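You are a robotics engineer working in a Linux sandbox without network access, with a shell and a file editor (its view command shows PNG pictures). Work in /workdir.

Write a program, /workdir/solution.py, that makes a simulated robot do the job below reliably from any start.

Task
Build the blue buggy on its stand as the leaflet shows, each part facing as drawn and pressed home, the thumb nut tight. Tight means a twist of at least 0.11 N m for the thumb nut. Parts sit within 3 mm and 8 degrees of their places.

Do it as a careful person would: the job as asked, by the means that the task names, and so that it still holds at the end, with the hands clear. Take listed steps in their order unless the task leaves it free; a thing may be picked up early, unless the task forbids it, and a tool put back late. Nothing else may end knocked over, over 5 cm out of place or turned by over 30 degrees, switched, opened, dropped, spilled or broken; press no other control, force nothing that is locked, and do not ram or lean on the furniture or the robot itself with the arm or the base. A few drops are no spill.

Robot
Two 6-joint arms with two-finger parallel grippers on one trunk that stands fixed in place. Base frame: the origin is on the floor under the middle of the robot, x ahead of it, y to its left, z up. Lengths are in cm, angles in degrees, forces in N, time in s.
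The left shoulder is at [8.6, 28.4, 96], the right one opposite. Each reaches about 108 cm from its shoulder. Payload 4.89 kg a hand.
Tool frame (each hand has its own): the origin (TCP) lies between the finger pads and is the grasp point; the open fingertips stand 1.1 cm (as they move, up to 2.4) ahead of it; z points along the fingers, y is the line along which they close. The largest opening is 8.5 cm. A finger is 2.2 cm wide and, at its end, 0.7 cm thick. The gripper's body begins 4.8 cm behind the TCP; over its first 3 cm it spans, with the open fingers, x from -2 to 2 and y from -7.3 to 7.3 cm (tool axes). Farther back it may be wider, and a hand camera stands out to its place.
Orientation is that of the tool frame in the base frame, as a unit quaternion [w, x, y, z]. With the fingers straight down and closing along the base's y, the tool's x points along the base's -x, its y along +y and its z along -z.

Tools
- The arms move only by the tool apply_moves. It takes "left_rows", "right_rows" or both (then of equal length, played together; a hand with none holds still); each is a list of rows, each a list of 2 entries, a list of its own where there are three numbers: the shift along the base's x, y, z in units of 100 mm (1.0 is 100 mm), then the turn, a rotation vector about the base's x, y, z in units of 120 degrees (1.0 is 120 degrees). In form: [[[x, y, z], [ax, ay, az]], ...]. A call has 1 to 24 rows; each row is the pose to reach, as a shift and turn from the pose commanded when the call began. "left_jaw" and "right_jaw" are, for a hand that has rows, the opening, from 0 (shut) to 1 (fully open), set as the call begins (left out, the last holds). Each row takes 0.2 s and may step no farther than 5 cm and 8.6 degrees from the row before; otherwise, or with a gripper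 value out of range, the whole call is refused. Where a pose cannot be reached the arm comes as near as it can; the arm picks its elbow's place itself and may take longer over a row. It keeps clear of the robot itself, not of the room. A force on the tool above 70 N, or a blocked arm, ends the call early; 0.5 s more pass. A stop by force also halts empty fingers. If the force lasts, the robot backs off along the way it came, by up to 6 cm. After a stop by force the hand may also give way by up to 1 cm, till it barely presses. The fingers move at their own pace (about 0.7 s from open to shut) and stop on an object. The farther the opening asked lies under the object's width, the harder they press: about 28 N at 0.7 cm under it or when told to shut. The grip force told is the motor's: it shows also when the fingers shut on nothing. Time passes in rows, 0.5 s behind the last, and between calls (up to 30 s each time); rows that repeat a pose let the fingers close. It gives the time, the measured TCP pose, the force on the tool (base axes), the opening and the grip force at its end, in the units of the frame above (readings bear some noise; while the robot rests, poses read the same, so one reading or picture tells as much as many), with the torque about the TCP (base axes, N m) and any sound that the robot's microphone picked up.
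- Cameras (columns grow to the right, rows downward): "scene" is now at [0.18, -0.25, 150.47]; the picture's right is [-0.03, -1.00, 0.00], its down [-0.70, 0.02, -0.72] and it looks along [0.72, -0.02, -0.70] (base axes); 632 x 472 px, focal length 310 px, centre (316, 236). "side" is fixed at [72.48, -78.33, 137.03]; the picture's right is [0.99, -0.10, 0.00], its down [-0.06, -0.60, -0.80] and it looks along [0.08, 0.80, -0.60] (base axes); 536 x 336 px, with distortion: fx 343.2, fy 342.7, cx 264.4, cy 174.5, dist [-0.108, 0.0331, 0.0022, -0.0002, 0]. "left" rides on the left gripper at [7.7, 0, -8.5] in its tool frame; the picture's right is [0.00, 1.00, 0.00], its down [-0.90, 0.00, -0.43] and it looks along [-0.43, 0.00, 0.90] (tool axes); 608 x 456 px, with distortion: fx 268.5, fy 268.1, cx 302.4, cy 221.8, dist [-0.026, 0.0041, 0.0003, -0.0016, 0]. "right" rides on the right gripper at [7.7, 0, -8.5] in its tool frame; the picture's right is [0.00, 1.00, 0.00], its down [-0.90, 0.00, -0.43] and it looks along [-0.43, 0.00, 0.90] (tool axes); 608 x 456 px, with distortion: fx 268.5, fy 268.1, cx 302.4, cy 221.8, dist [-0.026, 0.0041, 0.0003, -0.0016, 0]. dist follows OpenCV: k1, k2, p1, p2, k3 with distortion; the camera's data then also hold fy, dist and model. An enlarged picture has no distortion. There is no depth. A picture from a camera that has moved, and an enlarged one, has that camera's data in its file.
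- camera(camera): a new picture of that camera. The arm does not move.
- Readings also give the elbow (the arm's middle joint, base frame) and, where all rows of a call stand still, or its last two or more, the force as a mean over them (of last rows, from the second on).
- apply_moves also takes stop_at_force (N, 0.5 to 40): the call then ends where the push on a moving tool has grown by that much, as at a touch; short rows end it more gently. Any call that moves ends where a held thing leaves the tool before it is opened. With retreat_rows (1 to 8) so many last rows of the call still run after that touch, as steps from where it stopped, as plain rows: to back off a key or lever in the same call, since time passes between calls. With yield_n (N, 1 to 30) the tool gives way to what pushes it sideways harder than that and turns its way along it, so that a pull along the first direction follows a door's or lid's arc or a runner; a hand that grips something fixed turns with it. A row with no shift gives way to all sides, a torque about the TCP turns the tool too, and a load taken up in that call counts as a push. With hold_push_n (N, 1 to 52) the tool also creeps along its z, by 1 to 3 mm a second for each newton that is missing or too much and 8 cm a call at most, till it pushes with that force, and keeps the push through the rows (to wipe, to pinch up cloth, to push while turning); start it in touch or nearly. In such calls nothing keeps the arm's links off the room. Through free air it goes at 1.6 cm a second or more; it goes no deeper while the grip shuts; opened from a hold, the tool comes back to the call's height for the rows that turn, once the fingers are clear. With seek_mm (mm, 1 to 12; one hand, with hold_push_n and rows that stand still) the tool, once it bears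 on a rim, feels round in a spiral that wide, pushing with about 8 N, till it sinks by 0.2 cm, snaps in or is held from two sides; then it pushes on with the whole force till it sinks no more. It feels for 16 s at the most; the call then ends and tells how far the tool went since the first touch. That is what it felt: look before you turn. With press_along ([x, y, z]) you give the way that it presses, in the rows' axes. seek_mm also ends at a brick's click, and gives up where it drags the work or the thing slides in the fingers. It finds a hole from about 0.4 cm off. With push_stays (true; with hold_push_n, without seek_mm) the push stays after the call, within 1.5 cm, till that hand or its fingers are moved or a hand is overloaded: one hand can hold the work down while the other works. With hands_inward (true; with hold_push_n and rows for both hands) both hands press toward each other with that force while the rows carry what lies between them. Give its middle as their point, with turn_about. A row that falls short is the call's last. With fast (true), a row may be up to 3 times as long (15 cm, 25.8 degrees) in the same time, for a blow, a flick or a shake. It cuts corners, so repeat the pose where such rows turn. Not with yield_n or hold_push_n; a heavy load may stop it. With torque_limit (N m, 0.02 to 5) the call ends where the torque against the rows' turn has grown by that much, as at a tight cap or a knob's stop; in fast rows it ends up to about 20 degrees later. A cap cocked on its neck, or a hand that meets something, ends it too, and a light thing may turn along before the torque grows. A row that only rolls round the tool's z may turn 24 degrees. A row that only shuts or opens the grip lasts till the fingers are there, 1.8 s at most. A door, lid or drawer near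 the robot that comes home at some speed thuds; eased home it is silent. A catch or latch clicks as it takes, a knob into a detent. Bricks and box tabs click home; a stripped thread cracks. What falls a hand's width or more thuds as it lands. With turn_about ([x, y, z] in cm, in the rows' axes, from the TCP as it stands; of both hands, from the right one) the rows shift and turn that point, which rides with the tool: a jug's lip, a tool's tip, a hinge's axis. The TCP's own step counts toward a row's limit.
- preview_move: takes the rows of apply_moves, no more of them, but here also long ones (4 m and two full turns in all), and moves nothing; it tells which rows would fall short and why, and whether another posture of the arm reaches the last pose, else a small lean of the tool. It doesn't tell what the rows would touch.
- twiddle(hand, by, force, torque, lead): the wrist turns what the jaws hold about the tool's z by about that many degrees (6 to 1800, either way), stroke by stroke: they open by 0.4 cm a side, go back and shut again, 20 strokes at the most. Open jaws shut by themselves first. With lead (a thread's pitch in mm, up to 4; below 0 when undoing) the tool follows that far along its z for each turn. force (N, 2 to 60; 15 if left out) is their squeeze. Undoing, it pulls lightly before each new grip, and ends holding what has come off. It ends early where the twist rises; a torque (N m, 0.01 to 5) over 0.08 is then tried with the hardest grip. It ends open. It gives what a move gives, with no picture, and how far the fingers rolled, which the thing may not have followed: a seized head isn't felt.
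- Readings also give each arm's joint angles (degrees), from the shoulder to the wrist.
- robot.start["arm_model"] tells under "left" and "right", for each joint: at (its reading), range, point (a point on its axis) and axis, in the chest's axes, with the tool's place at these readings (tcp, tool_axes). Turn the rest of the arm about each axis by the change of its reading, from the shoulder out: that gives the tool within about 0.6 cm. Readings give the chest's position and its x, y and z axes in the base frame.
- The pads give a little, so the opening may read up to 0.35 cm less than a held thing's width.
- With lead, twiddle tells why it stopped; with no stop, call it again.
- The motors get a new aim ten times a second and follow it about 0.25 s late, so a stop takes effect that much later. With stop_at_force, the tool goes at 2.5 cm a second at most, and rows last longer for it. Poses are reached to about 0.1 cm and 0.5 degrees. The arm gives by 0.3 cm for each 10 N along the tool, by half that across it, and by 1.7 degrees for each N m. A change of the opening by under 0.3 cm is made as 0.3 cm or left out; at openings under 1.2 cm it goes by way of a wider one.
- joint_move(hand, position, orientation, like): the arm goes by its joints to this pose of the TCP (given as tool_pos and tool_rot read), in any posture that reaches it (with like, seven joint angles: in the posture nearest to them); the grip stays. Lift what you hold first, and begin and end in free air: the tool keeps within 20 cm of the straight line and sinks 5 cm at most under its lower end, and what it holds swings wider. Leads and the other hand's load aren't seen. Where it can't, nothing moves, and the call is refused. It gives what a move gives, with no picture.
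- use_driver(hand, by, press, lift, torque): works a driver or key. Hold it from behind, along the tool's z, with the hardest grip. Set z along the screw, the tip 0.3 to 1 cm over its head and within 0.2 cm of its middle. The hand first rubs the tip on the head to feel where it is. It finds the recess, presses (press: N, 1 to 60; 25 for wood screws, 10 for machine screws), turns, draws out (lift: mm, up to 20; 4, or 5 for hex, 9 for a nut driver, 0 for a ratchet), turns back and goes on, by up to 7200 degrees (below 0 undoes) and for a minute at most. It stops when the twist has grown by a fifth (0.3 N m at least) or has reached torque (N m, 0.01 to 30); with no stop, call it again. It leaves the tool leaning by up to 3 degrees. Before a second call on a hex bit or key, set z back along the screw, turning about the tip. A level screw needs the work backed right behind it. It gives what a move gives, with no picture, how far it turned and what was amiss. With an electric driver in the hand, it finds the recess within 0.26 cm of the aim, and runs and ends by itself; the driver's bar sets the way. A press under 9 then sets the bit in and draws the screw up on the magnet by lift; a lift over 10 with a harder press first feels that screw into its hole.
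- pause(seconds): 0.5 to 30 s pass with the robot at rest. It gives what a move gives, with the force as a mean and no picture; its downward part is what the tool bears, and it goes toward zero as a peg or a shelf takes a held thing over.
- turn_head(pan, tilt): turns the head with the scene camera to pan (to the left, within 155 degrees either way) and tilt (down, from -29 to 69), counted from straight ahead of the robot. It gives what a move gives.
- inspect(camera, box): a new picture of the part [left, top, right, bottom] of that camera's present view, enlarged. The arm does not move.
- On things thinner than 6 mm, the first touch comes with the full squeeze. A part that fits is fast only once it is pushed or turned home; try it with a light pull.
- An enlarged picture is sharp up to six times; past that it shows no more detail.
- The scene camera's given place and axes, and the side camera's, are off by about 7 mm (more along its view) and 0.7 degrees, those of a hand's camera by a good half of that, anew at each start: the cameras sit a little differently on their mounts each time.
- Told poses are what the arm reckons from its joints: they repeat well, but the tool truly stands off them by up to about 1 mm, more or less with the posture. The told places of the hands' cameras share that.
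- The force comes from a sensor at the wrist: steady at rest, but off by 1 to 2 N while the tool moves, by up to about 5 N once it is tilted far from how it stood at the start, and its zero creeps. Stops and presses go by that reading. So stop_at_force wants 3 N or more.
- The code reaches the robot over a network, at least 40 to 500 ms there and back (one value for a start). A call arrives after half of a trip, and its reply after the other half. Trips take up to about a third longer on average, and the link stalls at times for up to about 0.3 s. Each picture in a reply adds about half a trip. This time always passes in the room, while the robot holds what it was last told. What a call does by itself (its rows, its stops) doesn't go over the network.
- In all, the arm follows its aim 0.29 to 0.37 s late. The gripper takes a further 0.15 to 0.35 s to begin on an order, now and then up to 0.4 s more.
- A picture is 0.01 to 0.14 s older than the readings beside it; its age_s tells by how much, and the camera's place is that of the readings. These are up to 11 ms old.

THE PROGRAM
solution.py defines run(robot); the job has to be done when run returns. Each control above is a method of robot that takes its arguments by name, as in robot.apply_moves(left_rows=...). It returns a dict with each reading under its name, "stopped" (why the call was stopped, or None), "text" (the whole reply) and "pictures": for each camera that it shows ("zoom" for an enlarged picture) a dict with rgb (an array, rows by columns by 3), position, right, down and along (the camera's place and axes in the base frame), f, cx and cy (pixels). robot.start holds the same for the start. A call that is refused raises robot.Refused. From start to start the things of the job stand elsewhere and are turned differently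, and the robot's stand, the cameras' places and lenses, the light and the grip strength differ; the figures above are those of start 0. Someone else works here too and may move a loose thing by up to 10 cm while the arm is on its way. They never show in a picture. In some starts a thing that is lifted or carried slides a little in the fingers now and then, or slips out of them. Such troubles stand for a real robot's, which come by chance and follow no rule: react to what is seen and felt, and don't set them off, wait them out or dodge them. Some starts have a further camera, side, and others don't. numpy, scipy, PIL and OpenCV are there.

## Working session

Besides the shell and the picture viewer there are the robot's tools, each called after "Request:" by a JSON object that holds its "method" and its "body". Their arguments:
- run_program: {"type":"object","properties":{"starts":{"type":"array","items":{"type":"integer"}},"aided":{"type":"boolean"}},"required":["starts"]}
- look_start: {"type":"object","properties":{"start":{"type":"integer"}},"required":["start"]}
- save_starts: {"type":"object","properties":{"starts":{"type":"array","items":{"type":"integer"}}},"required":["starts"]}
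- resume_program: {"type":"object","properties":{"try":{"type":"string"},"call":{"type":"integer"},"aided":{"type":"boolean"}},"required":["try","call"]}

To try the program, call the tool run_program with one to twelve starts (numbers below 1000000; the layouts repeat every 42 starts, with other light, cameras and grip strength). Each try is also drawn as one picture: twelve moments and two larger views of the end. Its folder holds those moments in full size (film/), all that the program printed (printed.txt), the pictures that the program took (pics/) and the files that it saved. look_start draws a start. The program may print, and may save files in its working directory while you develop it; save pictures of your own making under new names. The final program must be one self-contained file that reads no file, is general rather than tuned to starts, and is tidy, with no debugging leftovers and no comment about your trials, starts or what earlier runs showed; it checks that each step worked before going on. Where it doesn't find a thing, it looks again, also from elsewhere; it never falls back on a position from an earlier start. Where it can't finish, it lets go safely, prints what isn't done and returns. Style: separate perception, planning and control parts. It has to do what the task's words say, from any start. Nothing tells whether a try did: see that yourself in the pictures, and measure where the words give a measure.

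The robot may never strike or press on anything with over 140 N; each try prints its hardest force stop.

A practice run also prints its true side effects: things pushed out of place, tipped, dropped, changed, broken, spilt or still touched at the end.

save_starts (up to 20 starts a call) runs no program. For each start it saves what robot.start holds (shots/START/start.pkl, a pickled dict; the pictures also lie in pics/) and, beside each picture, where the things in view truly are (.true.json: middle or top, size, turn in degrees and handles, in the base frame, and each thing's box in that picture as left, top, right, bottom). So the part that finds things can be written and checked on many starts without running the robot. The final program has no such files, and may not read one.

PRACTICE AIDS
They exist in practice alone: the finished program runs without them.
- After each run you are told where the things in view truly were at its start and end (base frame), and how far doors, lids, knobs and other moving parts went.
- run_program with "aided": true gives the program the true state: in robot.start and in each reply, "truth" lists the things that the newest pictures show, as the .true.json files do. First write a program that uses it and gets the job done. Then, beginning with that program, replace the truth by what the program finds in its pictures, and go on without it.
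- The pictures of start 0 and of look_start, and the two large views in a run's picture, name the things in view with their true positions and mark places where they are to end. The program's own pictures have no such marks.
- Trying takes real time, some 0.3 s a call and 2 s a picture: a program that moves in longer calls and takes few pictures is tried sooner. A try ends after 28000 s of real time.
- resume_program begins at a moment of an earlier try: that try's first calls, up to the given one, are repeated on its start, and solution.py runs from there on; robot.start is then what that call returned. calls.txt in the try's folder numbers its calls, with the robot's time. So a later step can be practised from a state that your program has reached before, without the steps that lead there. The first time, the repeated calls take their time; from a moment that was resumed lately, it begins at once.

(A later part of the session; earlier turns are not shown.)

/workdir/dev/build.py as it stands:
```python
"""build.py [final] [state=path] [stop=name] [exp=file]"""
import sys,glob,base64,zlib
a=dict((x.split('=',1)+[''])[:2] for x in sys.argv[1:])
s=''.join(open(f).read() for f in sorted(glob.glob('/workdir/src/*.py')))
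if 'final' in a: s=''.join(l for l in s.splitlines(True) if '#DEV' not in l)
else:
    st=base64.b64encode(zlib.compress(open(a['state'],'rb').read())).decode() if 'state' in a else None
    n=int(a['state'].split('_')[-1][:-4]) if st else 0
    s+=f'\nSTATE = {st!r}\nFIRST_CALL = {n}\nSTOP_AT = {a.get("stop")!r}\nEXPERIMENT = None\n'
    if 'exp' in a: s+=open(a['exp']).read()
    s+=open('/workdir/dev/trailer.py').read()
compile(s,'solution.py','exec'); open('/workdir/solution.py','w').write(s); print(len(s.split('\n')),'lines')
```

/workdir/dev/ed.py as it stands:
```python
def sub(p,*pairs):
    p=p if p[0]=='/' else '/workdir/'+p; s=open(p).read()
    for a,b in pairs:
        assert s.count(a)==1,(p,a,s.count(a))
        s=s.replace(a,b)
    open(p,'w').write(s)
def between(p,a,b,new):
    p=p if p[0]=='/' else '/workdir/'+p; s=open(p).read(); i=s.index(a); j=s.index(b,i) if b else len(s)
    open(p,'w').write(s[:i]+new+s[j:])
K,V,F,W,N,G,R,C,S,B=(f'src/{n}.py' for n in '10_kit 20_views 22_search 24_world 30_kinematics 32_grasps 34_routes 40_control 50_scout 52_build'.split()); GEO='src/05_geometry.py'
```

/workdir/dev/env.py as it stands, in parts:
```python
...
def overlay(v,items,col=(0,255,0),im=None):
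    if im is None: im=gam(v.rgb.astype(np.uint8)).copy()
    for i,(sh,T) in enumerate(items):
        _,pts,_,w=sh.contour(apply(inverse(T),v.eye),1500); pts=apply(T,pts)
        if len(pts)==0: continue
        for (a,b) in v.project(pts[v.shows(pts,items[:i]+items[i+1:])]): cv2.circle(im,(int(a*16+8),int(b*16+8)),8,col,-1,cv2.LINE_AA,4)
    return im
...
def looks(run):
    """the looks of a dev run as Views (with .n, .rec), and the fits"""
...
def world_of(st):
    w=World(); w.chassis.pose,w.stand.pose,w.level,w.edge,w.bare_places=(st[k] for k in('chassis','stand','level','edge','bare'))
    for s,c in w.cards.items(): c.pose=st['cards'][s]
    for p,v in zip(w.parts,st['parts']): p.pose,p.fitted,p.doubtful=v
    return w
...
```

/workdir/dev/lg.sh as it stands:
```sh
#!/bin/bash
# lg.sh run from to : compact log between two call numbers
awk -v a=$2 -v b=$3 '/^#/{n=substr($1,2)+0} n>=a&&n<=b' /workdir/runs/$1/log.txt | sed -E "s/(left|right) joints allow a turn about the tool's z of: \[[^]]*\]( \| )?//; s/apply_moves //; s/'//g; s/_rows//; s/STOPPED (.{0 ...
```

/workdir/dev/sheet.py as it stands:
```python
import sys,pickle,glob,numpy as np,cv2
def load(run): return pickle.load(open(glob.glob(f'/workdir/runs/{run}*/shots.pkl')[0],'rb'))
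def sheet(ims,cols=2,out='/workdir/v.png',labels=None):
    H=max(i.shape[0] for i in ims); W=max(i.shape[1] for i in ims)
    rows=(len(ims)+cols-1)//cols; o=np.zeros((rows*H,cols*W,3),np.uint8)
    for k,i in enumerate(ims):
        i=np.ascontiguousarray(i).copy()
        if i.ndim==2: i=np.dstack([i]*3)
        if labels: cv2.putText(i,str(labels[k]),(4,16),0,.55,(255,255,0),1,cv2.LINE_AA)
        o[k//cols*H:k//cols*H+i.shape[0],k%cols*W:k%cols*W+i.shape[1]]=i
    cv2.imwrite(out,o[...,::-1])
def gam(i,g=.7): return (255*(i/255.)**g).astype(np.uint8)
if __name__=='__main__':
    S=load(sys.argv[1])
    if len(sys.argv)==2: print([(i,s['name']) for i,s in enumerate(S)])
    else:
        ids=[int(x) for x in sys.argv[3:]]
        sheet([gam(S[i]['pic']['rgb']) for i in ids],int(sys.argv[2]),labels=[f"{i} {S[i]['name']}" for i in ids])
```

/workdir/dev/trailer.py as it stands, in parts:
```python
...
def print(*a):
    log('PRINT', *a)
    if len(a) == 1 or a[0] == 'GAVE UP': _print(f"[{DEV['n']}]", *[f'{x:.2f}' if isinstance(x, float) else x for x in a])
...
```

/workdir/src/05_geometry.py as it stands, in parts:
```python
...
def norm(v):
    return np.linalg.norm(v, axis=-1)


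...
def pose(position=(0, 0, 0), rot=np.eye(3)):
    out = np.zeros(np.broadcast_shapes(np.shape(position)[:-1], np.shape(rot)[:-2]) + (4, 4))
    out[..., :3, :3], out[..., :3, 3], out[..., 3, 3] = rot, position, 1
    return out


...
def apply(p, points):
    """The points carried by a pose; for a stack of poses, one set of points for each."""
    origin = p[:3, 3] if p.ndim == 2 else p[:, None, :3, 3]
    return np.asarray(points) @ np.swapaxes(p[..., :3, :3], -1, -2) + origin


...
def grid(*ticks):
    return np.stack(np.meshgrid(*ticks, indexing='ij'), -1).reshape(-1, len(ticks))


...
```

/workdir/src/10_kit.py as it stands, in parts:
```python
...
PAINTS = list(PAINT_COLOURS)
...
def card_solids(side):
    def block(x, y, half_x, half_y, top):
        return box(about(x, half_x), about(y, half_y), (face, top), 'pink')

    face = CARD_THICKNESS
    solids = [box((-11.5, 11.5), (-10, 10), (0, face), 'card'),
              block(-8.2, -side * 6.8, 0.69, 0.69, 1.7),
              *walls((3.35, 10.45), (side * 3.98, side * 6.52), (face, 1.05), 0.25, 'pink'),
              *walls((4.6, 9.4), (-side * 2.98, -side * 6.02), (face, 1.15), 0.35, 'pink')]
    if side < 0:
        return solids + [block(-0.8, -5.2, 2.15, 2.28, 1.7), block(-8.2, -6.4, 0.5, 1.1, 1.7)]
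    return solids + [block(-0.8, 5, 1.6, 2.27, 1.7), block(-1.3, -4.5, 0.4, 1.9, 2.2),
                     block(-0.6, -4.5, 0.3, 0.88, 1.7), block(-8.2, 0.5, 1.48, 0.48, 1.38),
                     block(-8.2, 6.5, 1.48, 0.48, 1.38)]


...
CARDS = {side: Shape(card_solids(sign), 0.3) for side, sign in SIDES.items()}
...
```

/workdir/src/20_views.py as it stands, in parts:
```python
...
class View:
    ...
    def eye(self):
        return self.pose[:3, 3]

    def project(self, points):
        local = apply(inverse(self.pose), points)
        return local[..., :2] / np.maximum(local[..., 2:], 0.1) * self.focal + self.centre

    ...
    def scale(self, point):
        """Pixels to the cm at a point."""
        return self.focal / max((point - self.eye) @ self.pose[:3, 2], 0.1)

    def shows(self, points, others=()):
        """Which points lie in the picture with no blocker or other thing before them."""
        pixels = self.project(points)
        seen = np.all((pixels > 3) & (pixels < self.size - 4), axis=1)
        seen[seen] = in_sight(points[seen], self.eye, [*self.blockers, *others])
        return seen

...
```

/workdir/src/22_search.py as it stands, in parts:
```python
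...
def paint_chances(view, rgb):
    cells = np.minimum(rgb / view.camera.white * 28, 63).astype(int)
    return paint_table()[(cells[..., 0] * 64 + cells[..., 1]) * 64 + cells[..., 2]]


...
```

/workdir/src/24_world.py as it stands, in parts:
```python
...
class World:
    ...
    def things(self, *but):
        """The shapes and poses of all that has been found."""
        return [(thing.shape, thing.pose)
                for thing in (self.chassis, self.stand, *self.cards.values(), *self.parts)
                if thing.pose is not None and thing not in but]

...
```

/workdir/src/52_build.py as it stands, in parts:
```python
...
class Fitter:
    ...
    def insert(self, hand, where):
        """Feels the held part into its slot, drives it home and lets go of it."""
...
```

```bash
cd /workdir; cat src/24_world.py
```

```text
@dataclass(eq=False)
class Thing:
    """Something on the table, and its pose if that is known.

    A part is fast once it has snapped in or is tight, and fitted once it has been checked.
    It's unread while its mark hasn't been seen. It keeps a record of which way up it has been
    laid down, of the widths of holds that have failed, and of the ways that pushes didn't go.
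    """
    shape: Shape
    pose: np.ndarray = None
    slot: Slot = None
    doubtful: bool = False
    unread: bool = False
    fast: bool = False
    fitted: bool = False
    laid: tuple = ()
    missed_widths: tuple = ()
    blocked_ways: tuple = ()

    @property
    def kind(self):
        return self.slot.kind

    @property
    def middle(self):
        return apply(self.pose, self.shape.middle)

    @property
    def half_turns(self):
        """Its pose, and the one that only a mark tells from it."""
        return self.pose @ pose(rot=turn(Z, [0, 180]))


class World:
    """What is believed about the table and the things on it."""

    USUAL_TABLE_HEIGHT = 74.0

    def __init__(self):
        self.chassis, self.stand = Thing(CHASSIS), Thing(STAND)
        self.cards = {side: Thing(shape) for side, shape in CARDS.items()}
        self.parts = [Thing(slot.kind.shape, slot=slot) for slot in SLOTS]
        self.level = self.USUAL_TABLE_HEIGHT
        self.edge = None
        self.bare_places = np.zeros((0, 2))

    def things(self, *but):
        """The shapes and poses of all that has been found."""
        return [(thing.shape, thing.pose)
                for thing in (self.chassis, self.stand, *self.cards.values(), *self.parts)
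                if thing.pose is not None and thing not in but]

    def goal(self, part):
        return self.chassis.pose @ part.slot.place

    def way_in(self, part):
        return self.chassis.pose[:3, :3] @ part.slot.way

    def set_up(self, chassis):
        """Takes the chassis, level on its stand, as the measure of the table's height."""
        self.chassis.pose = self.stand.pose = chassis
        self.level = chassis[2, 3] - STAND_HEIGHT

    def move_chassis(self, where):
        """Moves the buggy and its stand over the table."""
        where = levelled(shifted(where, Z * (self.chassis.pose - where)[2, 3]))
        change = where @ inverse(self.chassis.pose)
        for thing in (self.chassis, self.stand, *(part for part in self.parts if part.fitted)):
            thing.pose = change @ thing.pose

    def floor_under(self, point):
        """The height of the table, card or chassis plate at a place."""
        if np.all(abs(apply(inverse(self.chassis.pose), point)[:2]) < (10, 5)):
            return self.level + STAND_HEIGHT
        on_card = any(np.all(abs(apply(inverse(card.pose), point)[:2]) < (11.5, 10))
                      for card in self.cards.values() if card.pose is not None)
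        return self.level + CARD_THICKNESS * on_card

    def settle(self, part):
        """Raises a part out of the floor, if it has been measured a little too low."""
        foot = min(apply(part.pose, part.shape.outline), key=lambda point: point[2])
        depth = self.floor_under(foot) - foot[2]
        if 0 < depth < 0.2:
            part.pose = shifted(part.pose, depth * Z)

    def floors_near(self, point):
        """The heights at which a thing near a place may rest."""
        floors = [self.floor_under(point + 2 * shift) - self.level for shift in (X, Y, -X, -Y)]
        highest = min(3.2 * max(floors) + 0.4, STAND_HEIGHT + 4.5)
        return self.level + np.arange(min(*floors, CARD_THICKNESS), highest, 0.3)

    def resting_places(self):
        """Points on the bare table and on the cards."""
        on_card = grid(np.arange(-8, 9), np.arange(-7, 8), [CARD_THICKNESS])
        return np.concatenate([np.insert(self.bare_places, 2, self.level, axis=1),
                               *(apply(card.pose, on_card) for card in self.cards.values())])

    def within_work_area(self, points):
        across = points[..., :2] - self.chassis.pose[:2, 3]
        return (points[..., 0] > self.edge) & (across[..., 0] < 30) & (abs(across[..., 1]) < 56)


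def blobs(strength, width, count):
    """The pixels where a map, blurred to this width, peaks highest."""
    smooth = cv2.GaussianBlur(strength, (0, 0), width)
    highest = ndimage.maximum_filter(smooth, int(3 * width))
    peaks = np.argwhere((smooth == highest) & (smooth > 0.04))
    return peaks[np.argsort(-smooth[tuple(peaks.T)])[:count], ::-1]


def unexplained(view, paint, things):
    """The chance of a paint at each pixel, save where known things show that paint."""
    chance = paint_chances(view, cv2.GaussianBlur(view.rgb, (0, 0), 0.8))[..., PAINTS.index(paint)]
    chance = np.ascontiguousarray(chance)
    for shape, where in [*things, *view.blockers]:
        for solid in shape.solids:
            if paint == solid.paint or paint == 'white' and solid.paint == 'silver':
                corners = apply(where, solid.corners)
                hull = cv2.convexHull(view.project(corners).clip(-4000, 4000).astype(np.int32))
                border = 2 * (solid.rounding + 0.15) * view.scale(corners.mean(0))
                cv2.fillConvexPoly(chance, hull, 0)
                cv2.polylines(chance, [hull], True, 0, int(np.clip(border, 1, 60)))
    return chance


def spot_chassis(view, level):
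    """Places in a wide picture where a blue plate may lie."""
    places = grid(np.arange(45, 115, 1.0), np.arange(-60, 60, 1.0), [level + STAND_HEIGHT])
    pixels = view.project(places).reshape(70, 120, 2)
    blue = paint_chances(view, view.sample(pixels))[..., PAINTS.index('blue')]
    plate = cv2.blur(blue, (9, 17)) - cv2.blur(blue, (21, 31))
    return [places[row * 120 + column] for column, row in blobs(plate, 2, 4)]


def find_chassis(view, near, reach):
    """The best fit of the bare chassis with the top of its plate near a point."""
    floors = near[2] - 0.3 + np.linspace(-0.7, 0.7, 7) * min(reach, 3)
    best = finder(CHASSIS).lying([view], near + Z * CHASSIS.middle[2], reach,
                                 turn(Z, np.arange(-12, 13, 2)), floors, 4)
    for shares in ((-0.04, -0.02, 0, 0.02, 0.04), (-0.01, 0, 0.01)):
        starts = [shifted(levelled(best.pose), share * (best.pose[:3, 3] - view.eye))
                  for share in shares]
        best = max(best, *(judge([view], CHASSIS, start, 0.3) for start in starts),
                   key=lambda fit: fit.edges)
    return best


def sight_chassis(views, near):
    """The views in which the bare chassis is clearly made out, each with its own fit."""
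    fits = [find_chassis(view, near, 3) for view in views]
    near = max(fits, key=lambda fit: fit.edges).pose[:3, 3]
    fits = [fit if fit.edges > 0.65 else find_chassis(view, near, 0.8)
            for view, fit in zip(views, fits)]
    return [(view, fit) for view, fit in zip(views, fits) if fit.edges > 0.55]


def track_chassis(views, world, reach):
    """The fit of the chassis, with the parts on it, within reach of where it's believed to be."""
    believed = world.chassis.pose

    def fit(where):
        change = where @ inverse(believed)
        others = [(part.shape, change @ part.pose if part.fitted else part.pose)
                  for part in world.parts if part.pose is not None]
        return judge(views, CHASSIS, where, 0.3, belief(where, 0.5, 1), others, 1200)

    best = fit(believed)
    if best.edges < 0.55:
        rotations = turn(Z, np.arange(-3 * reach, 3 * reach + 1, 2)) @ believed[:3, :3]
        found = finder(CHASSIS).lying(views, world.chassis.middle, reach, rotations,
                                      believed[2, 3] + np.array([-0.3, 0.1]), 4)
        best = max(best, fit(best.pose), fit(found.pose), key=lambda f: f.evidence)
    return best


def calibrate(sightings, chassis):
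    """Solves for the cameras' errors and the chassis' pose, from its fits in many views."""
    cameras = list({view.camera: None for view, _ in sightings})
    floor = np.diag([0.03 ** 2] * 3 + [0.002 ** 2] * 3)
    rows = [(view, inverse(view.pose) @ fit.pose, np.linalg.inv(np.linalg.cholesky(
        np.linalg.inv(fit.information + 1e-3 * np.eye(6)) + floor))) for view, fit in sightings]

    def misfits(twists):
        where, *errors = twists.reshape(-1, 6)
        out = [(errors / np.array([0.5] * 3 + [0.009] * 3)).ravel()]
        for view, local, weight in rows:
            seen = view.told @ twisted(np.eye(4), errors[cameras.index(view.camera)]) @ local
            out.append(weight @ twist_between(twisted(chassis, where), seen))
        return np.concatenate(out)

    solved = least_squares(misfits, np.zeros(6 + 6 * len(cameras)), loss='soft_l1', f_scale=2)
    where, *errors = solved.x.reshape(-1, 6)
    for camera, error in zip(cameras, errors):
        camera.error = twisted(np.eye(4), error)
    return twisted(chassis, where)


def find_table_edge(view, world):
    """The x of the table's front edge: the first line across the picture before the stand."""
    x, y = world.chassis.pose[:2, 3]
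    xs, ys = np.arange(x - 13, x - 23, -0.1), np.arange(y - 16, y + 16, 0.5)
    pixels = view.project(grid(ys, xs, [world.level])[:, [1, 0, 2]])
    colours = np.log(view.sample(pixels.reshape(len(ys), -1, 2)) + 10)
    steps = norm(np.median(ndimage.gaussian_filter1d(colours, 1.5, axis=1, order=1), axis=0))
    return xs[np.argmax(steps > 0.3 * steps.max())]


def find_bare_places(views, world):
    """Places near the front edge around which the pictures show nothing but table."""
    xs = world.edge + np.arange(0.6, 22, 0.25)
    ys = world.chassis.pose[1, 3] + np.arange(-50, 50, 0.25)
    places, bare = grid(xs, ys, [world.level]), np.zeros((len(xs), len(ys)), bool)
    for view in views:
        colours = view.sample(view.project(places).reshape(*bare.shape, 2))
        features = colour_features(cv2.blur(colours, (3, 3)) / view.camera.white)
        plain = (norm(features[..., :2]) < 0.05) & (features[..., 2] > -0.7)
        bare |= plain & view.shows(places).reshape(bare.shape)
    roomy = ndimage.distance_transform_edt(np.pad(bare, 1))[1:-1, 1:-1] * 0.25 > 3
    return places.reshape(*bare.shape, 3)[::4, ::4, :2][roomy[::4, ::4]]


def find_card(view, side, world):
    """The best fit of the parts card that lies to one side of the chassis."""
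    shape, near = CARDS[side], world.chassis.pose[:3, 3] + SIDES[side] * 21 * Y
    others = world.things(world.cards[side], *world.parts)
    return finder(shape).lying([view], np.r_[near[:2], world.level + shape.middle[2]], 9,
                               turn(Z, np.arange(-24, 25, 2)), [world.level], 3, others)


def fit_card(views, card, world):
    """Refines a card's pose; it lies flat on the table."""
    flat = levelled(shifted(card.pose, Z * (world.level - card.pose[2, 3])))
    return judge(views, card.shape, flat, 0.3, belief(flat, (1, 1, 0.02), (0.05, 0.05, 3)),
                 world.things(card))


def overlaps(shape, where, things):
    """Whether a fair share of the shape would lie inside other things."""
    points = apply(where, 0.8 * shape.skin_points[:80] + 0.2 * shape.middle)
    return any((other.depths(apply(inverse(there), points)).max(1) > 0.05).mean() > 0.15
               for other, there in things
               if norm(apply(there, other.middle) - where[:3, 3]) < other.radius + shape.radius)


def find_loose(views, part, world):
    """Fits of a part at the places where its key paint shows and no known thing explains it."""
    others, shape, fits = world.things(part), part.shape, []
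    rotations = np.concatenate([any_rotation()[::2], spins(part.kind.rests, 10)])
    for view in views:
        scale = view.scale(view.on_level(view.size / 2, world.level))
        chance = unexplained(view, part.kind.key_paint, others)
        places = view.on_level(grid(*map(np.arange, chance.shape))[:, ::-1], world.level + 1)
        chance *= world.within_work_area(places).reshape(chance.shape)
        labels, _ = ndimage.label(chance > 0.5)
        vast = np.bincount(labels.ravel()) > 12 * (shape.radius * scale) ** 2
        chance[ndimage.binary_dilation(vast[labels] & (labels > 0), iterations=4)] = 0
        for pixel in blobs(chance, 0.3 * shape.radius * scale, 3):
            floor = world.floor_under(view.on_level(pixel, world.level + STAND_HEIGHT + 1))
            if floor < world.level + STAND_HEIGHT:
                floor = world.floor_under(view.on_level(pixel, world.level + 1))
            near, reach = view.on_level(pixel, floor + 1), 0.6 + 0.4 * shape.radius
            fits.append(finder(shape).lying([view], near, reach, rotations, [floor], 6, others))
    distinct = []
    for fit in sorted(fits, key=lambda fit: -fit.score):
        if fit.score > 0.6 and not overlaps(shape, fit.pose, others) and \
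                all(apart(fit.pose, other.pose)[0] > 2.5 for other in distinct):
            distinct.append(fit)
    return distinct


def find_near(views, part, world):
    """The best fit of a part, in any posture, near where it's believed to be."""
    others, floors = world.things(part), world.floors_near(part.middle)
    believed = judge_lying(views, part.shape, part.pose, 0.3, floors[0], others)
    searched = finder(part.shape).lying(views, part.middle, 1.8, any_rotation(), floors, 14, others)
    return searched if searched.score > believed.score + 0.03 else believed


def mark_strength(view, mark, where, others):
    """From 1 where a part at this pose shows its mark to -1 where it lacks it; 0 if hidden."""
    spots = apply(where, mark.spots)
    seen = view.shows(spots, others)
    if seen.mean() < 0.4 or unit(view.eye - spots.mean(0)) @ where[:3, :3] @ mark.facing < 0.25:
        return 0.0
    colours = colour_features(view.sample(view.project(spots[None, seen]))[0] / view.camera.white)
    if not mark.spoked:
        return min(np.mean(colours @ turn(Z, PAINT_COLOURS['orange'][0]) @ X) / 0.1 - 1, 1)
    bright, half = colours[:, 2], len(spots) // 12
    ripple = bright[half:-half] - (bright[2 * half:] + bright[:-2 * half]) / 2
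    return min(abs(ripple).mean() / 0.065 - 1, 1)


def read_mark(views, part, world):
    """Gives a marked part the half turn that it may need; tells whether the pictures show which."""
    if part.kind.mark is None:
        return True
    kept, turned = (sum(mark_strength(view, part.kind.mark, where, world.things(part))
                        for view in views) for where in part.half_turns)
    if turned > kept + 0.4:
        part.pose = part.half_turns[1]
    return abs(kept - turned) > 0.4


def find_in_hand(view, part, tool, grip, others):
    """The fit of a held part, which the pads keep square to them but may let sink and turn."""
    def fit(where, degrees):
        prior = belief(where, (0.12, 0.1, 0.12), (1.2, degrees, 1.2), tool[:3, :3])
        return judge([view], part.shape, where, 0.2, prior, others)

    pads, held = tool @ pose(1.5 * Z), tool @ grip
    rivals = [fit(shifted(held, -sunk * way_out(tool)), 2) for sunk in np.arange(0.2, 1.5, 0.2)]
    rivals += [fit(pads @ pose(rot=turn(Y, degrees)) @ inverse(pads) @ held, 6)
               for degrees in (-40, -25, -12, 12, 25, 40)]
    kept, slid = fit(held, 1.2), max(rivals, key=lambda f: f.evidence)
    return slid if slid.evidence > kept.evidence + 0.05 else kept


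def misfit(part, chassis, where):
    """How far a part stands short of its place, how far aside, and by what angle it's turned."""
    place = part.slot.place
    local = part.kind.nearest_twin(inverse(chassis) @ where, place)
    offset = apply(place, part.shape.middle) - apply(local, part.shape.middle)
    return offset @ part.slot.way, norm(np.cross(offset, part.slot.way)), apart(local, place)[1]
```

```bash
cd /workdir; cat dev/show.py dev/r18.py dev/env.py; cat src/34_routes.py | head -70; ls runs/028_start252 | head -40
```

```text
"""show.py RUN cols n n n ... : pictures with the fits drawn ; negative n = no overlay"""
import sys; sys.path.insert(0,'/workdir/dev')
from env import *
V,F=looks(sys.argv[1]); ims=[]; lab=[]
for n in map(int,sys.argv[3:]):
    v=V[abs(n)]; items=[(SHAPES[s],T) for ns,s,l,T in F if n in ns and s in SHAPES]
    ims.append(overlay(v,items)); lab.append(str(n))
cols=int(sys.argv[2]); k=min(1,1400/cols/608); sheet([cv2.resize(i,None,fx=k,fy=k,interpolation=cv2.INTER_AREA) for i in ims],cols,labels=lab)
from env import *
def case(run,idx,n):
    V,F=looks(run); st=state_at(run,n)['state']; w,pl=planner_of(st); p=w.parts[idx]
    c=[T for ns,s,l,T in F if n in ns and l=='find_near']
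    if c: p.pose=c[0]
    return w,pl,p
if __name__=='__main__':
  for run,idx,n in (('022_start92',11,543),('022_start91',12,589),('022_start46',12,488),('022_start95',12,546)):
    w,pl,p=case(run,idx,n); relief=Relief(w,p); ahead,lying=pl.onward(relief,p); H=holds_of(LAMP)
    print(run,p.middle,p.pose[2,:3],'edge',w.edge,'lying',lying,'low',apply(p.pose,p.shape.outline)[:,2].min()-w.level)
    for side in SIDES:
        c,_=least_over_twins(LAMP,p.pose,H,partial(pl.stance,side,relief)); f=pl.fitting(side,relief,p,H)[0]
        for wd in np.unique(H.widths):
            m=H.widths==wd
            print('  ',side,round(wd,2),m.sum(),'stance',np.isfinite(c[m]).sum(),'ahead',np.isfinite(ahead[side][m]).sum(),'both',np.isfinite((c+ahead[side])[m]).sum(),'fit',np.isfinite(f[m]).sum())
import sys,os,glob,json,time,pickle; sys.path.insert(0,'/workdir/dev')
from sheet import *
for _f in sorted(glob.glob('/workdir/src/*.py')): exec(compile(open(_f).read(),_f,'exec'))
np.set_printoptions(precision=2,suppress=True,linewidth=200)
def overlay(v,items,col=(0,255,0),im=None):
    if im is None: im=gam(v.rgb.astype(np.uint8)).copy()
    for i,(sh,T) in enumerate(items):
        _,pts,_,w=sh.contour(apply(inverse(T),v.eye),1500); pts=apply(T,pts)
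        if len(pts)==0: continue
        for (a,b) in v.project(pts[v.shows(pts,items[:i]+items[i+1:])]): cv2.circle(im,(int(a*16+8),int(b*16+8)),8,col,-1,cv2.LINE_AA,4)
    return im
KINDS={'motor':MOTOR,'clamp':CLAMP,'nut':NUT,'wheel':WHEEL,'controller':CONTROLLER,'shield':SHIELD,'pack':BATTERY,'receiver':RECEIVER,'sensor':SENSOR,'lamp':LAMP}
RUNS=['009_start0','010_start6','010_start9','010_start15','010_start22']
def dataset(run):
    """views, chassis pose, [(name, hand, pose, views)]"""
    S=load(run); ch,errs=pickle.load(open(f'/workdir/dev/cal_{run}.pkl','rb')); P=pickle.load(open('/workdir/dev/poses.pkl','rb')); cams={}
    for s in S:
        if s['hand'] not in cams: cams[s['hand']]=Camera(s['pic']); cams[s['hand']].error=errs[s['hand']]
        s['v']=View(s['pic'],cams[s['hand']],[(gripper_shape(8.5),pose(*s['tool']))] if 'tool' in s else [])
    for h in cams: learn_white([s['v'] for s in S if s['hand']==h and s['name'][:2] in('ch','C','L','R')])
    L=[s for s in S if s['hand']!='scene' and s['name'][:2] not in('ch','ca')]
    return S,ch,[(L[i]['name'].split('_')[0],L[i]['hand'],P[run,i//3],[s['v'] for s in L[i:i+3]]) for i in range(0,len(L),3)],{'left':P[run,'lcard'],'right':P[run,'rcard']}
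from PIL import Image
def looks(run):
    """the looks of a dev run as Views (with .n, .rec), and the fits"""
    d=f'/workdir/runs/{run}'; L,F=pickle.load(open(d+'/looks.pkl','rb'))
    files=sorted(glob.glob(d+'/pics/*_zoom.png'),key=lambda f:int(os.path.basename(f).split('_')[0]))[-len(L):]; out={}
    for rec,f in zip(L,files):
        j=json.load(open(f[:-4]+'.json')); pic=dict(rgb=np.array(Image.open(f).convert('RGB')),f=rec['focal'],cx=rec['centre'][0]+.5,cy=rec['centre'][1]+.5,position=rec['told'][:3,3],right=rec['told'][:3,0],down=rec['told'][:3,1],along=rec['told'][:3,2])
        cam=Camera(pic); st=rec['state']
        cam.error,cam.white=(st['head'][1:] if rec['side']=='scene' else st['hands'][rec['side']][:2])
        v=View(pic,cam,[(gripper_shape(round(rec['gap'],1)),rec['tool'])] if rec['side']!='scene' else []); v.n=rec['n']; v.rec=rec; v.file=f; out[v.n]=v
    return out,F
def world_of(st):
    w=World(); w.chassis.pose,w.stand.pose,w.level,w.edge,w.bare_places=(st[k] for k in('chassis','stand','level','edge','bare'))
    for s,c in w.cards.items(): c.pose=st['cards'][s]
    for p,v in zip(w.parts,st['parts']): p.pose,p.fitted,p.doubtful=v
    return w
SHAPES={'chassis':CHASSIS,**{k:v.shape for k,v in KINDS.items()}}
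def planner_of(st):
    w=world_of(st); s=st['start']; chest=pose(s['chest position'],squared(s['chest axes']))
    return w,GraspPlanner(w,{k:Kinematics(s['arm_model'][k],chest) for k in SIDES})
def state_at(run,n):
    d=f'/workdir/runs/{run}'; L,F=pickle.load(open(d+'/looks.pkl','rb'))
    return min((r for r in L if r['n']>=n),key=lambda r:r['n'])


ROW_STEP, ROW_TURN = 4.0, 7.5


def straight_path(start, goal, step=ROW_STEP):
    """Poses from start (left out) to goal, no more than a step and a row's turn apart."""
    distance, degrees = apart(start, goal)
    count = int(np.ceil(max(distance / step, degrees / ROW_TURN) - 0.002))
    return [twisted(start, twist_between(start, goal) * (k + 1) / count) for k in range(count)]


def crossings(arm, start, goal):
    """Paths that turn the tool as the joints like to: along a straight line, and along an arc."""
    ends = arm.solve(np.array([start, goal]))
    if not np.isnan(ends).any():
        count = int(max(abs(ends[1] - ends[0]).sum(), apart(start, goal)[0])) + 2
        arc = arm.forward(np.linspace(*ends, count))[0]
        yield pose(np.linspace(start[:3, 3], goal[:3, 3], count), arc[:, :3, :3])
        yield arc


def thinned(arm, path):
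    """As few of a fine path's poses as keep the steps within a row's limits."""
    joints, kept = arm.solve(path), [0]
    for k in range(2, len(path)):
        distance, degrees = apart(path[kept[-1]], path[k])
        joint_turn = abs(joints[k] - joints[kept[-1]]).max()
        if distance > ROW_STEP or degrees > ROW_TURN or joint_turn > 10:
            kept.append(k - 1)
    return [*path[kept[1:]], path[-1]]


def lifts(arm, relief, tool, points, heights, drift):
    """The tool's pose lifted to each height, or as near to it as the arm goes.

    On its way up it drifts toward the shoulder by some share.
    """
    inward = unit((arm.points[0] - tool[:3, 3]) * (1, 1, 0))
    poses = shifted(tool, np.fmax(heights - tool[2, 3], 0)[:, None] * (Z + drift * inward))
    joints, room = arm.solve(poses), relief.room(poses, points)
    free = np.logical_and.accumulate(room >= min(room[0], 3))
    able = free & (joints[:, 2] > 10) & relief.admits(arm, joints)
    return poses[np.maximum.accumulate(able * np.arange(len(poses)))]


def plan_route(arm, relief, start, goal, points):
    """A lift, a crossing and a descent that carry the points over everything; or None."""
    heights = min(start[2, 3], goal[2, 3]) + np.arange(0, 32, 1.0)
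    for drifts in itertools.product((0, 0.5), repeat=2):
        for up, over in zip(*(lifts(arm, relief, end, points, heights, drift)
                              for end, drift in zip((start, goal), drifts))):
            for path in crossings(arm, up, over):
                joints = arm.solve(path)
                if not np.isnan(joints).any() and abs(np.diff(joints, axis=0)).max() < 8 and \
                        relief.admits(arm, joints).all() and relief.room(path, points, 4).all():
                    descent = straight_path(over, goal, 1)
                    return straight_path(start, up), thinned(arm, path), descent
    return None


def sighting_poses(mount, target, distance, rots):
    """The tool's poses, at these rotations, with the camera aimed at the target from a distance."""
    return pose(target - rots @ (mount[:3, 2] * distance + mount[:3, 3]), rots)


def outlook(headings, tilts):
    """The tool's rotation when tilted forward from upright and then turned to a heading."""
    return turn(Z, headings) @ turn(Y, -np.asarray(tilts)) @ DOWN

calls.txt
film
film.png
log.txt
looks.pkl
pics
printed.txt
solution.py
state_108.pkl
state_161.pkl
state_185.pkl
state_291.pkl
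state_316.pkl
state_347.pkl
state_410.pkl
state_454.pkl
state_536.pkl
state_625.pkl
state_688.pkl
state_759.pkl
state_824.pkl
```

```bash
cd /workdir/dev; cat > r40.py <<'E'
from env import *
ims=[];lab=[]
for run,ns in (('028_start252',(210,216,224)),('028_start257',(647,650,661))):
    V,F=looks(run)
    for n in ns:
        v=V[n]; w=world_of(v.rec['state']); ims.append(overlay(v,[(CARDS['left'],w.cards['left'].pose)])); lab.append(str(n))
sheet([cv2.resize(i,None,fx=.76,fy=.76,interpolation=cv2.INTER_AREA) for i in ims],3,labels=lab)
E
python3 r40.py; grep -n "class Relief" -A75 ../src/*.py | cut -d- -f3- | head -110; ls -la v.png ../v.png
```

```text
../src/30_kinematics.py:76:class Relief:
    """The height of everything on the table, grown by several margins."""

    CELL, MARGINS = 0.1, (0.08, 0.2, 0.35, 0.6, 1.2)

    def __init__(self, world, *but):
        self.corner = np.array([world.edge - 12, world.chassis.pose[1, 3] - 64])
        self.wall = world.stand.pose[1, 3] + ROOM_TO_WALL
        heights = np.full((680, 1280), world.level, np.float32)
        heights[:int(11 / self.CELL)] = 0
        for shape, where in world.things(*but):
            for solid, planes in zip(shape.solids, shape.solid_planes):
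                self._raise(heights, apply(where, solid.corners), planes @ inverse(where), solid)
        self.grown = [self._grow(heights, margin / self.CELL) + margin for margin in self.MARGINS]
        self.roof = self._grow(self.grown[-1][::10, ::10].copy(), 5)

    @staticmethod
    def _grow(heights, cells):
        size = 2 * round(cells) + 1
        return cv2.dilate(heights, cv2.getStructuringElement(cv2.MORPH_ELLIPSE, (size, size)))

    def _raise(self, heights, corners, planes, solid):
        """Draws one convex solid."""
        ends = corners.min(0) - solid.rounding, corners.max(0) + solid.rounding + 0.1
        low, high = (np.clip((end[:2] - self.corner) / self.CELL, 0, heights.shape).astype(int)
                     for end in ends)
        window = heights[low[0]:high[0], low[1]:high[1]]
        centres = self.corner + (grid(*map(np.arange, low, high)) + 0.5) * self.CELL
        slopes = np.where(abs(planes[:, 2]) < 1e-4, 1e-4, planes[:, 2])
        levels = -(centres @ planes[:, :2].T + planes[:, 3] - 0.02) / slopes
        top, bottom = levels[:, slopes > 0].min(1), levels[:, slopes < 0].max(1)
        np.maximum(window, np.where(top >= bottom, top, 0).reshape(window.shape), out=window)

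    def _above(self, heights, points, cell):
        cells = ((points[..., :2] - self.corner) / cell).astype(np.int32)
        cells = np.clip(cells, 0, np.array(heights.shape, np.int32) - 1)
        return points[..., 2] > heights[cells[..., 0], cells[..., 1]]

    def sunk(self, points, level=0):
        """For each set of points, the share of them that lies within a margin of things."""
        return 1 - self._above(self.grown[level], points, self.CELL).mean(-1)

    def room(self, poses, points, least=0):
        """For each pose, how many of the margins the points that it carries keep."""
        kept = np.zeros(len(poses), int)
        for start in range(0, len(poses), 300):
            clear = np.arange(start, min(start + 300, len(poses)))
            placed = apply(poses[clear].astype(np.float32), points.astype(np.float32))
            for level in range(least, len(self.grown)):
                above = self._above(self.grown[level], placed, self.CELL).all(1)
                clear, placed = clear[above], placed[above]
                kept[clear] = level + 1
        return kept

    def admits(self, arm, joints):
        """For rows of joint angles, whether the arm stays off the wall and above everything."""
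        points = arm.forward(np.nan_to_num(joints))[1]
        return np.all(points[..., 1] < self.wall - ARM_RADIUS, axis=1) & \
            self._above(self.roof, points[:, 3:] - WRIST_RADIUS * Z, 10 * self.CELL).all(1)


def hull_points(solids, spacing):
    """Points along the solids' edges and over their faces."""
    points = []
    for solid in solids:
        for triangle in solid.corners[ConvexHull(solid.corners).simplices]:
            count = int(norm(triangle - np.roll(triangle, 1, 0)).max() / spacing * 2) + 1
            shares = grid(*[np.arange(count + 1) / count] * 2)
            shares = shares[shares.sum(1) < 1.001]
            points.append(np.c_[shares, 1 - shares.sum(1)] @ triangle)
    points = np.concatenate([solid.corners for solid in solids] + points)
    first = np.unique(np.rint(points / spacing), axis=0, return_index=True)[1]
    return np.concatenate([solid.corners for solid in solids] + [points[first]])


@lru_cache(256)
-rw-r--r-- 1 agent agent 1173585 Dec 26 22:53 ../v.pngls: cannot access 'v.png': No such file or directory
```

View /workdir/v.png

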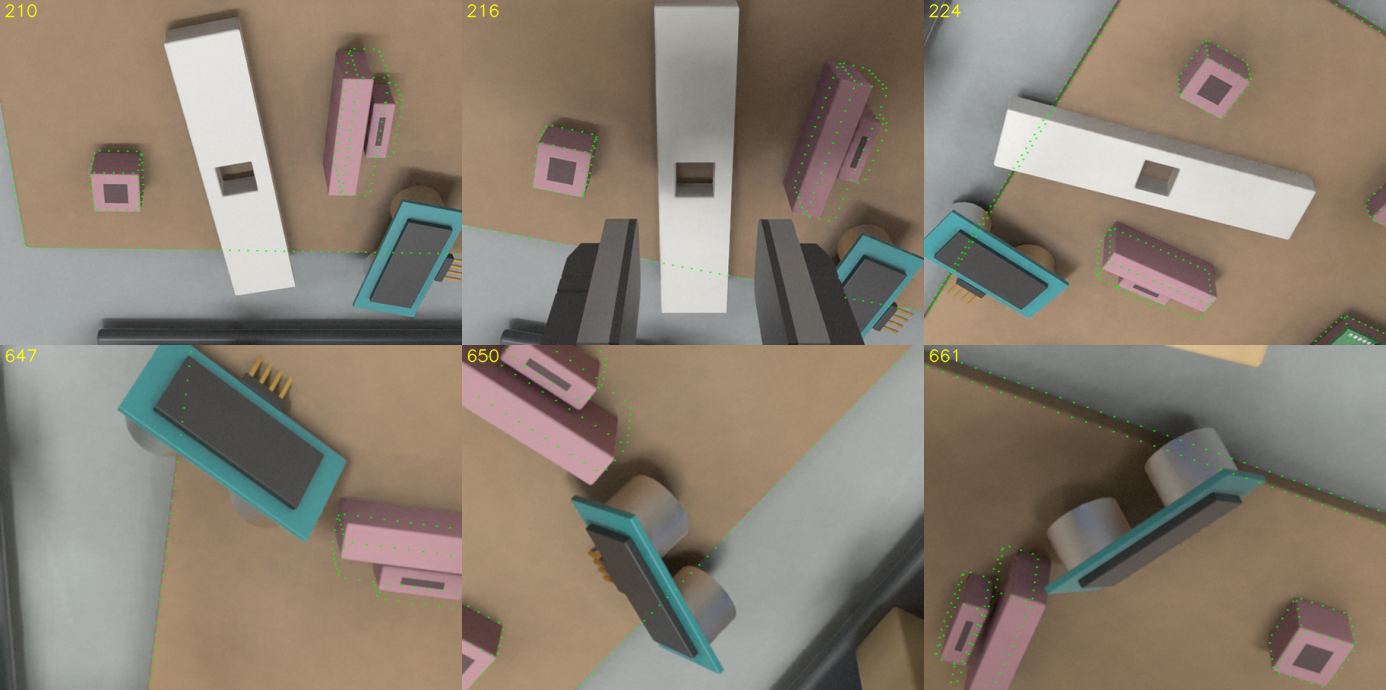

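```bash
cd /workdir/dev; cat > r41.py <<'E'
from env import *
from scipy.optimize import minimize
# fit holder blocks by pink silhouettes
groups={'sensor':('left',[[-1.7,-.9,-6.4,-2.6,2.2],[-.9,-.3,-5.38,-3.62,1.7]]),
 'lampL':('left',[[-8.89,-7.51,-7.49,-6.11,1.7]]),'lampR':('right',[[-8.89,-7.51,6.11,7.49,1.7]]),
 'ctrl':('left',[[-2.4,.8,2.73,7.27,1.7]]),'shield':('right',[[-2.95,1.35,-7.48,-2.92,1.7]]),'recv':('right',[[-8.7,-7.7,-7.5,-5.3,1.7]]),
 'clampA':('left',[[-9.68,-6.72,.02,.98,1.38]]),'clampB':('left',[[-9.68,-6.72,6.02,6.98,1.38]])}
data={g:[] for g in groups}
for run in ('028_start252','028_start257','028_start230','028_start266','027_start226'):
    V,F=looks(run)
    for n,v in V.items():
        st=v.rec['state']
        if v.rec['side']=='scene' or any(c is None for c in st['cards'].values()) or n<60: continue
        w=world_of(st); ch=None
        for g,(side,bl) in groups.items():
            if len(data[g])>=40: continue
            T=w.cards[side].pose; b=np.array(bl); c=np.r_[b[:,0].min(),b[:,1].max(),b[:,2].min(),b[:,3].max(),b[:,4].max()]
            pts=apply(T,grid((c[0]-.4,(c[0]+c[1])/2,c[1]+.4),(c[2]-.4,(c[2]+c[3])/2,c[3]+.4),(.65,c[4]+.3)))
            others=[t for t in w.things() if t[0] is not CARDS[side]]
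            if not v.shows(pts,others).all(): continue
            if any(p.pose is not None and norm((p.middle-pts.mean(0))[:2])<p.shape.radius+2.2 for p in w.parts): continue
            if ch is None: ch=paint_chances(v,cv2.GaussianBlur(v.rgb,(0,0),.8))
            px=v.project(pts); lo=np.maximum(px.min(0).astype(int),0); hi=px.max(0).astype(int)
            k=ch[lo[1]:hi[1],lo[0]:hi[0]]; s=(k[...,PAINTS.index('pink')]+k[...,PAINTS.index('black')]*.0-k[...,PAINTS.index('card')]-k[...,PAINTS.index('table')]).astype('f')
            vv=type('V',(),{})(); 
            data[g].append((v.pose.copy(),v.project,T,lo,s/ v.scale(pts.mean(0))**2))
for g,(side,bl) in groups.items():
    def score(x):
        tot=0
        for P,proj,T,lo,s in data[g]:
            m=np.zeros(s.shape,np.uint8)
            for b in x.reshape(-1,5):
                c=proj(apply(T,grid(b[:2],b[2:4],(.6,b[4]))))-lo
                cv2.fillConvexPoly(m,cv2.convexHull((c*16).astype(np.int32)),255,cv2.LINE_AA,4)
            tot+=(m*s).sum()/255
        return -tot/len(data[g])
    if not data[g]: print(g,'none'); continue
    x=np.array(bl,float).ravel(); s0=score(x)
    for step in (.2,.1,.1,.05,.05,.02):
        for rep in range(3):
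          for i in range(len(x)):
            cands=[x+step*d*np.eye(len(x))[i] for d in (0,-1,1)]; x=min(cands,key=score)
    print(g,len(data[g]),round(s0,2),round(score(x),2)); print(np.array(bl)); print(x.reshape(-1,5))
E
time python3 r41.py
```

```text
sensor 13 -4.05 -5.28
[[-1.7  -0.9  -6.4  -2.6   2.2 ]
 [-0.9  -0.3  -5.38 -3.62  1.7 ]]
[[-1.95 -1.22 -6.38 -2.67  2.24]
 [-1.07 -0.45 -5.4  -3.67  1.75]]
lampL 23 -2.15 -2.26
[[-8.89 -7.51 -7.49 -6.11  1.7 ]]
[[-8.76 -7.46 -7.47 -6.14  1.75]]
lampR 8 -2.14 -2.2
[[-8.89 -7.51  6.11  7.49  1.7 ]]
[[-8.86 -7.56  6.19  7.44  1.8 ]]
ctrl 6 -14.47 -14.94
[[-2.4   0.8   2.73  7.27  1.7 ]]
[[-2.37  0.89  2.78  7.2   1.76]]
shield 11 -18.38 -18.56
[[-2.95  1.35 -7.48 -2.92  1.7 ]]
[[-2.87  1.33 -7.48 -2.96  1.74]]
recv 10 -2.58 -2.76
[[-8.7 -7.7 -7.5 -5.3  1.7]]
[[-8.58 -7.7  -7.47 -5.35  1.75]]
clampA 12 -3.11 -3.24
[[-9.68 -6.72  0.02  0.98  1.38]]
[[-9.58 -6.74  0.02  0.95  1.48]]
clampB 7 -3.01 -3.15
[[-9.68 -6.72  6.02  6.98  1.38]]
[[-9.56 -6.76  5.97  6.96  1.47]]
real	0m18.811s
user	0m17.234s
sys	0m1.376s
```

```bash
cd /workdir; python3 - <<'E'
import sys; sys.path.insert(0,'dev')
from ed import *
sub(K,("""block(-0.8, 5, 1.6, 2.27, 1.7), block(-1.3, -4.5, 0.4, 1.9, 2.2),
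                     block(-0.6, -4.5, 0.3, 0.88, 1.7), block(-8.2, 0.5, 1.48, 0.48, 1.38),
                     block(-8.2, 6.5, 1.48, 0.48, 1.38)]""","""block(-0.8, 5, 1.65, 2.27, 1.7), block(-1.6, -4.5, 0.38, 1.9, 2.2),
                     block(-0.8, -4.5, 0.36, 0.88, 1.7), block(-8.2, 0.5, 1.48, 0.48, 1.4),
                     block(-8.2, 6.5, 1.48, 0.48, 1.4)]"""))
E
dev/lg.sh 028_start252 459 470 200; echo; dev/lg.sh 028_start254 617 630 200; echo; for s in 230 266 268; do grep -n -B6 "cant get\|can't get" runs/028_start$s/log.txt | grep -E "find_near|can.?t get" | cut -c1-150; done
```

```text
#459 1214.9 {right: 6, stop_at_force: 5} -> [67.24, -34.68, 77.46] F[0.0, -1.1, -0.3] gap 5.51  
#460 1217.0 {right: 1, right_jaw: 0.0} -> [67.24, -34.68, 77.46] F[-0.1, -1.3, 0.0] gap 4.08  
#461 1219.1 {right: 5} -> [67.28, -34.65, 80.93] F[-0.2, -1.1, -1.3] gap 4.08  
#462 None inspect {camera: right, box: [198, 196, 390, 340]}  
   FIT find_in_hand shield [462] e0.69 p0.58 n358 [ 67.45 -35.05  78.47] up [ 0.01 -0.    1.  ] [ 0.05  0.02  0.01 -0.04 -0.01 -0.12]
#463 1222.8 {right: 8} -> [68.0, -30.86, 88.49] F[-1.4, -2.4, -1.7] gap 4.08  
#464 1224.7 {right: 2, right_jaw: 0.66} -> [68.0, -30.86, 88.49] F[-1.4, -2.3, -1.5] gap 5.59  heard: thud, thud
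#465 1226.7 {right: 1, right_jaw: 0.0} -> [68.0, -30.86, 88.49] F[-1.6, -2.1, -1.8] gap 0.0  
PRINT driver shield: it has slipped out of the fingers
#466 1227.9 {right: 1, right_jaw: 0.0} -> [68.0, -30.86, 88.49] F[-1.4, -2.0, -1.6] gap 0.0  
== locate driver shield
#467 1230.1 {right: 5, right_jaw: 1.0} -> [65.13, -30.66, 87.46] F[0.3, -1.5, -0.4] gap 8.53  
#468 None inspect {camera: right, box: [242, 178, 364, 270]}  
#469 1234.3 {right: 12, right_jaw: 1.0} -> [67.02, -33.88, 86.91] F[-0.5, -0.7, -0.6] gap 8.53  
#470 1236.3 {right: 5} -> [67.71, -35.08, 86.74] F[-0.6, -1.3, -0.6] gap 8.53  

#617 1428.4 {left: 2} -> [77.91, 16.02, 79.81] F[0.8, 1.0, 1.5] gap 2.36  
#618 1430.8 {left: 7, stop_at_force: 5} -> [77.9, 16.01, 77.43] F[1.3, 0.6, 1.4] gap 2.36  
#619 1432.4 {left: 1, left_jaw: 0.0} -> [77.89, 16.0, 77.43] F[1.1, 1.0, 1.5] gap 1.77  
#620 1434.4 {left: 5} -> [77.9, 16.0, 80.89] F[1.2, 1.1, 0.7] gap 1.77  
#621 None inspect {camera: left, box: [236, 210, 365, 307]}  
   FIT find_in_hand lamp [621] e0.79 p0.05 n175 [77.84 17.35 78.72] up [-0.01 -0.98  0.2 ] [-0.03  0.08 -0.01 -0.02 -0.03  0.08]
#622 1436.4 {left: 2} -> [76.33, 12.07, 84.95] F[1.4, 1.0, 0.7] gap 1.77  
#623 1438.1 {left: 2, left_jaw: 0.38} -> [76.36, 12.11, 84.92] F[1.2, 1.3, 0.6] gap 3.32  heard: thud
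#624 1439.8 {left: 1, left_jaw: 0.0} -> [76.36, 12.11, 84.93] F[1.6, 1.2, 0.7] gap 0.0  
PRINT left lamp: it has slipped out of the fingers
#625 1440.9 {left: 1, left_jaw: 0.0} -> [76.36, 12.11, 84.93] F[1.4, 1.3, 0.4] gap 0.0  
== locate left lamp
#626 1442.8 {left: 4, left_jaw: 1.0} -> [76.02, 14.73, 87.45] F[0.6, -0.3, -0.2] gap 8.52  
#627 None inspect {camera: left, box: [248, 178, 354, 258]}  
#628 1446.5 {left: 12, left_jaw: 1.0} -> [74.73, 11.47, 86.94] F[1.1, 0.4, 0.5] gap 8.52  
#629 1448.8 {left: 7} -> [74.09, 9.74, 86.7] F[0.9, 0.8, 0.4] gap 8.52  
#630 None inspect {camera: left, box: [249, 178, 355, 258]}  
   FIT find_near lamp [627, 630] e0.36 p0.00 n327 [77.38 11.38 75.99] up [-0.06  0.42  0.9 ] [  0.77  -1.45   1.49 -77.68 -77.68  54.92]

364:PRINT motor clamp: the fingers can't get at it
379:PRINT motor clamp: the fingers can't get at it
254:PRINT motor clamp: the fingers can't get at it
268:PRINT motor clamp: the fingers can't get at it
284:PRINT motor clamp: the fingers can't get at it
334:PRINT motor clamp: the fingers can't get at it
348:PRINT motor clamp: the fingers can't get at it
374:PRINT motor clamp: the fingers can't get at it
```

```bash
cd /workdir; python3 dev/build.py final; awk 'length>100' solution.py; wc solution.py; grep -n "DEV\|open(\|pickle\|truth" solution.py; python3 -c "
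import ast;ast.parse(open('solution.py').read());import solution;print('ok')"; python3 -m pyflakes solution.py 2>/dev/null | head; head -30 solution.py; cp -r src dev/src_029
```

```text
2924 lines
  2923  15874 135838 solution.py
ok
"""Builds the blue buggy on its stand.

The file has six parts: geometry, the kit, perception, planning, control and the job.
Lengths are in cm, angles in degrees, forces in N. A pose is a 4 x 4 matrix.
"""
import itertools
from contextlib import suppress
from dataclasses import dataclass, field
from functools import lru_cache, partial

import cv2
import numpy as np
from numpy.lib.stride_tricks import sliding_window_view
from scipy import ndimage
from scipy.optimize import least_squares
from scipy.spatial import ConvexHull
from scipy.spatial.transform import Rotation


# ======================================================================================
# Geometry
# ======================================================================================

X, Y, Z = np.eye(3)


def norm(v):
    return np.linalg.norm(v, axis=-1)
```

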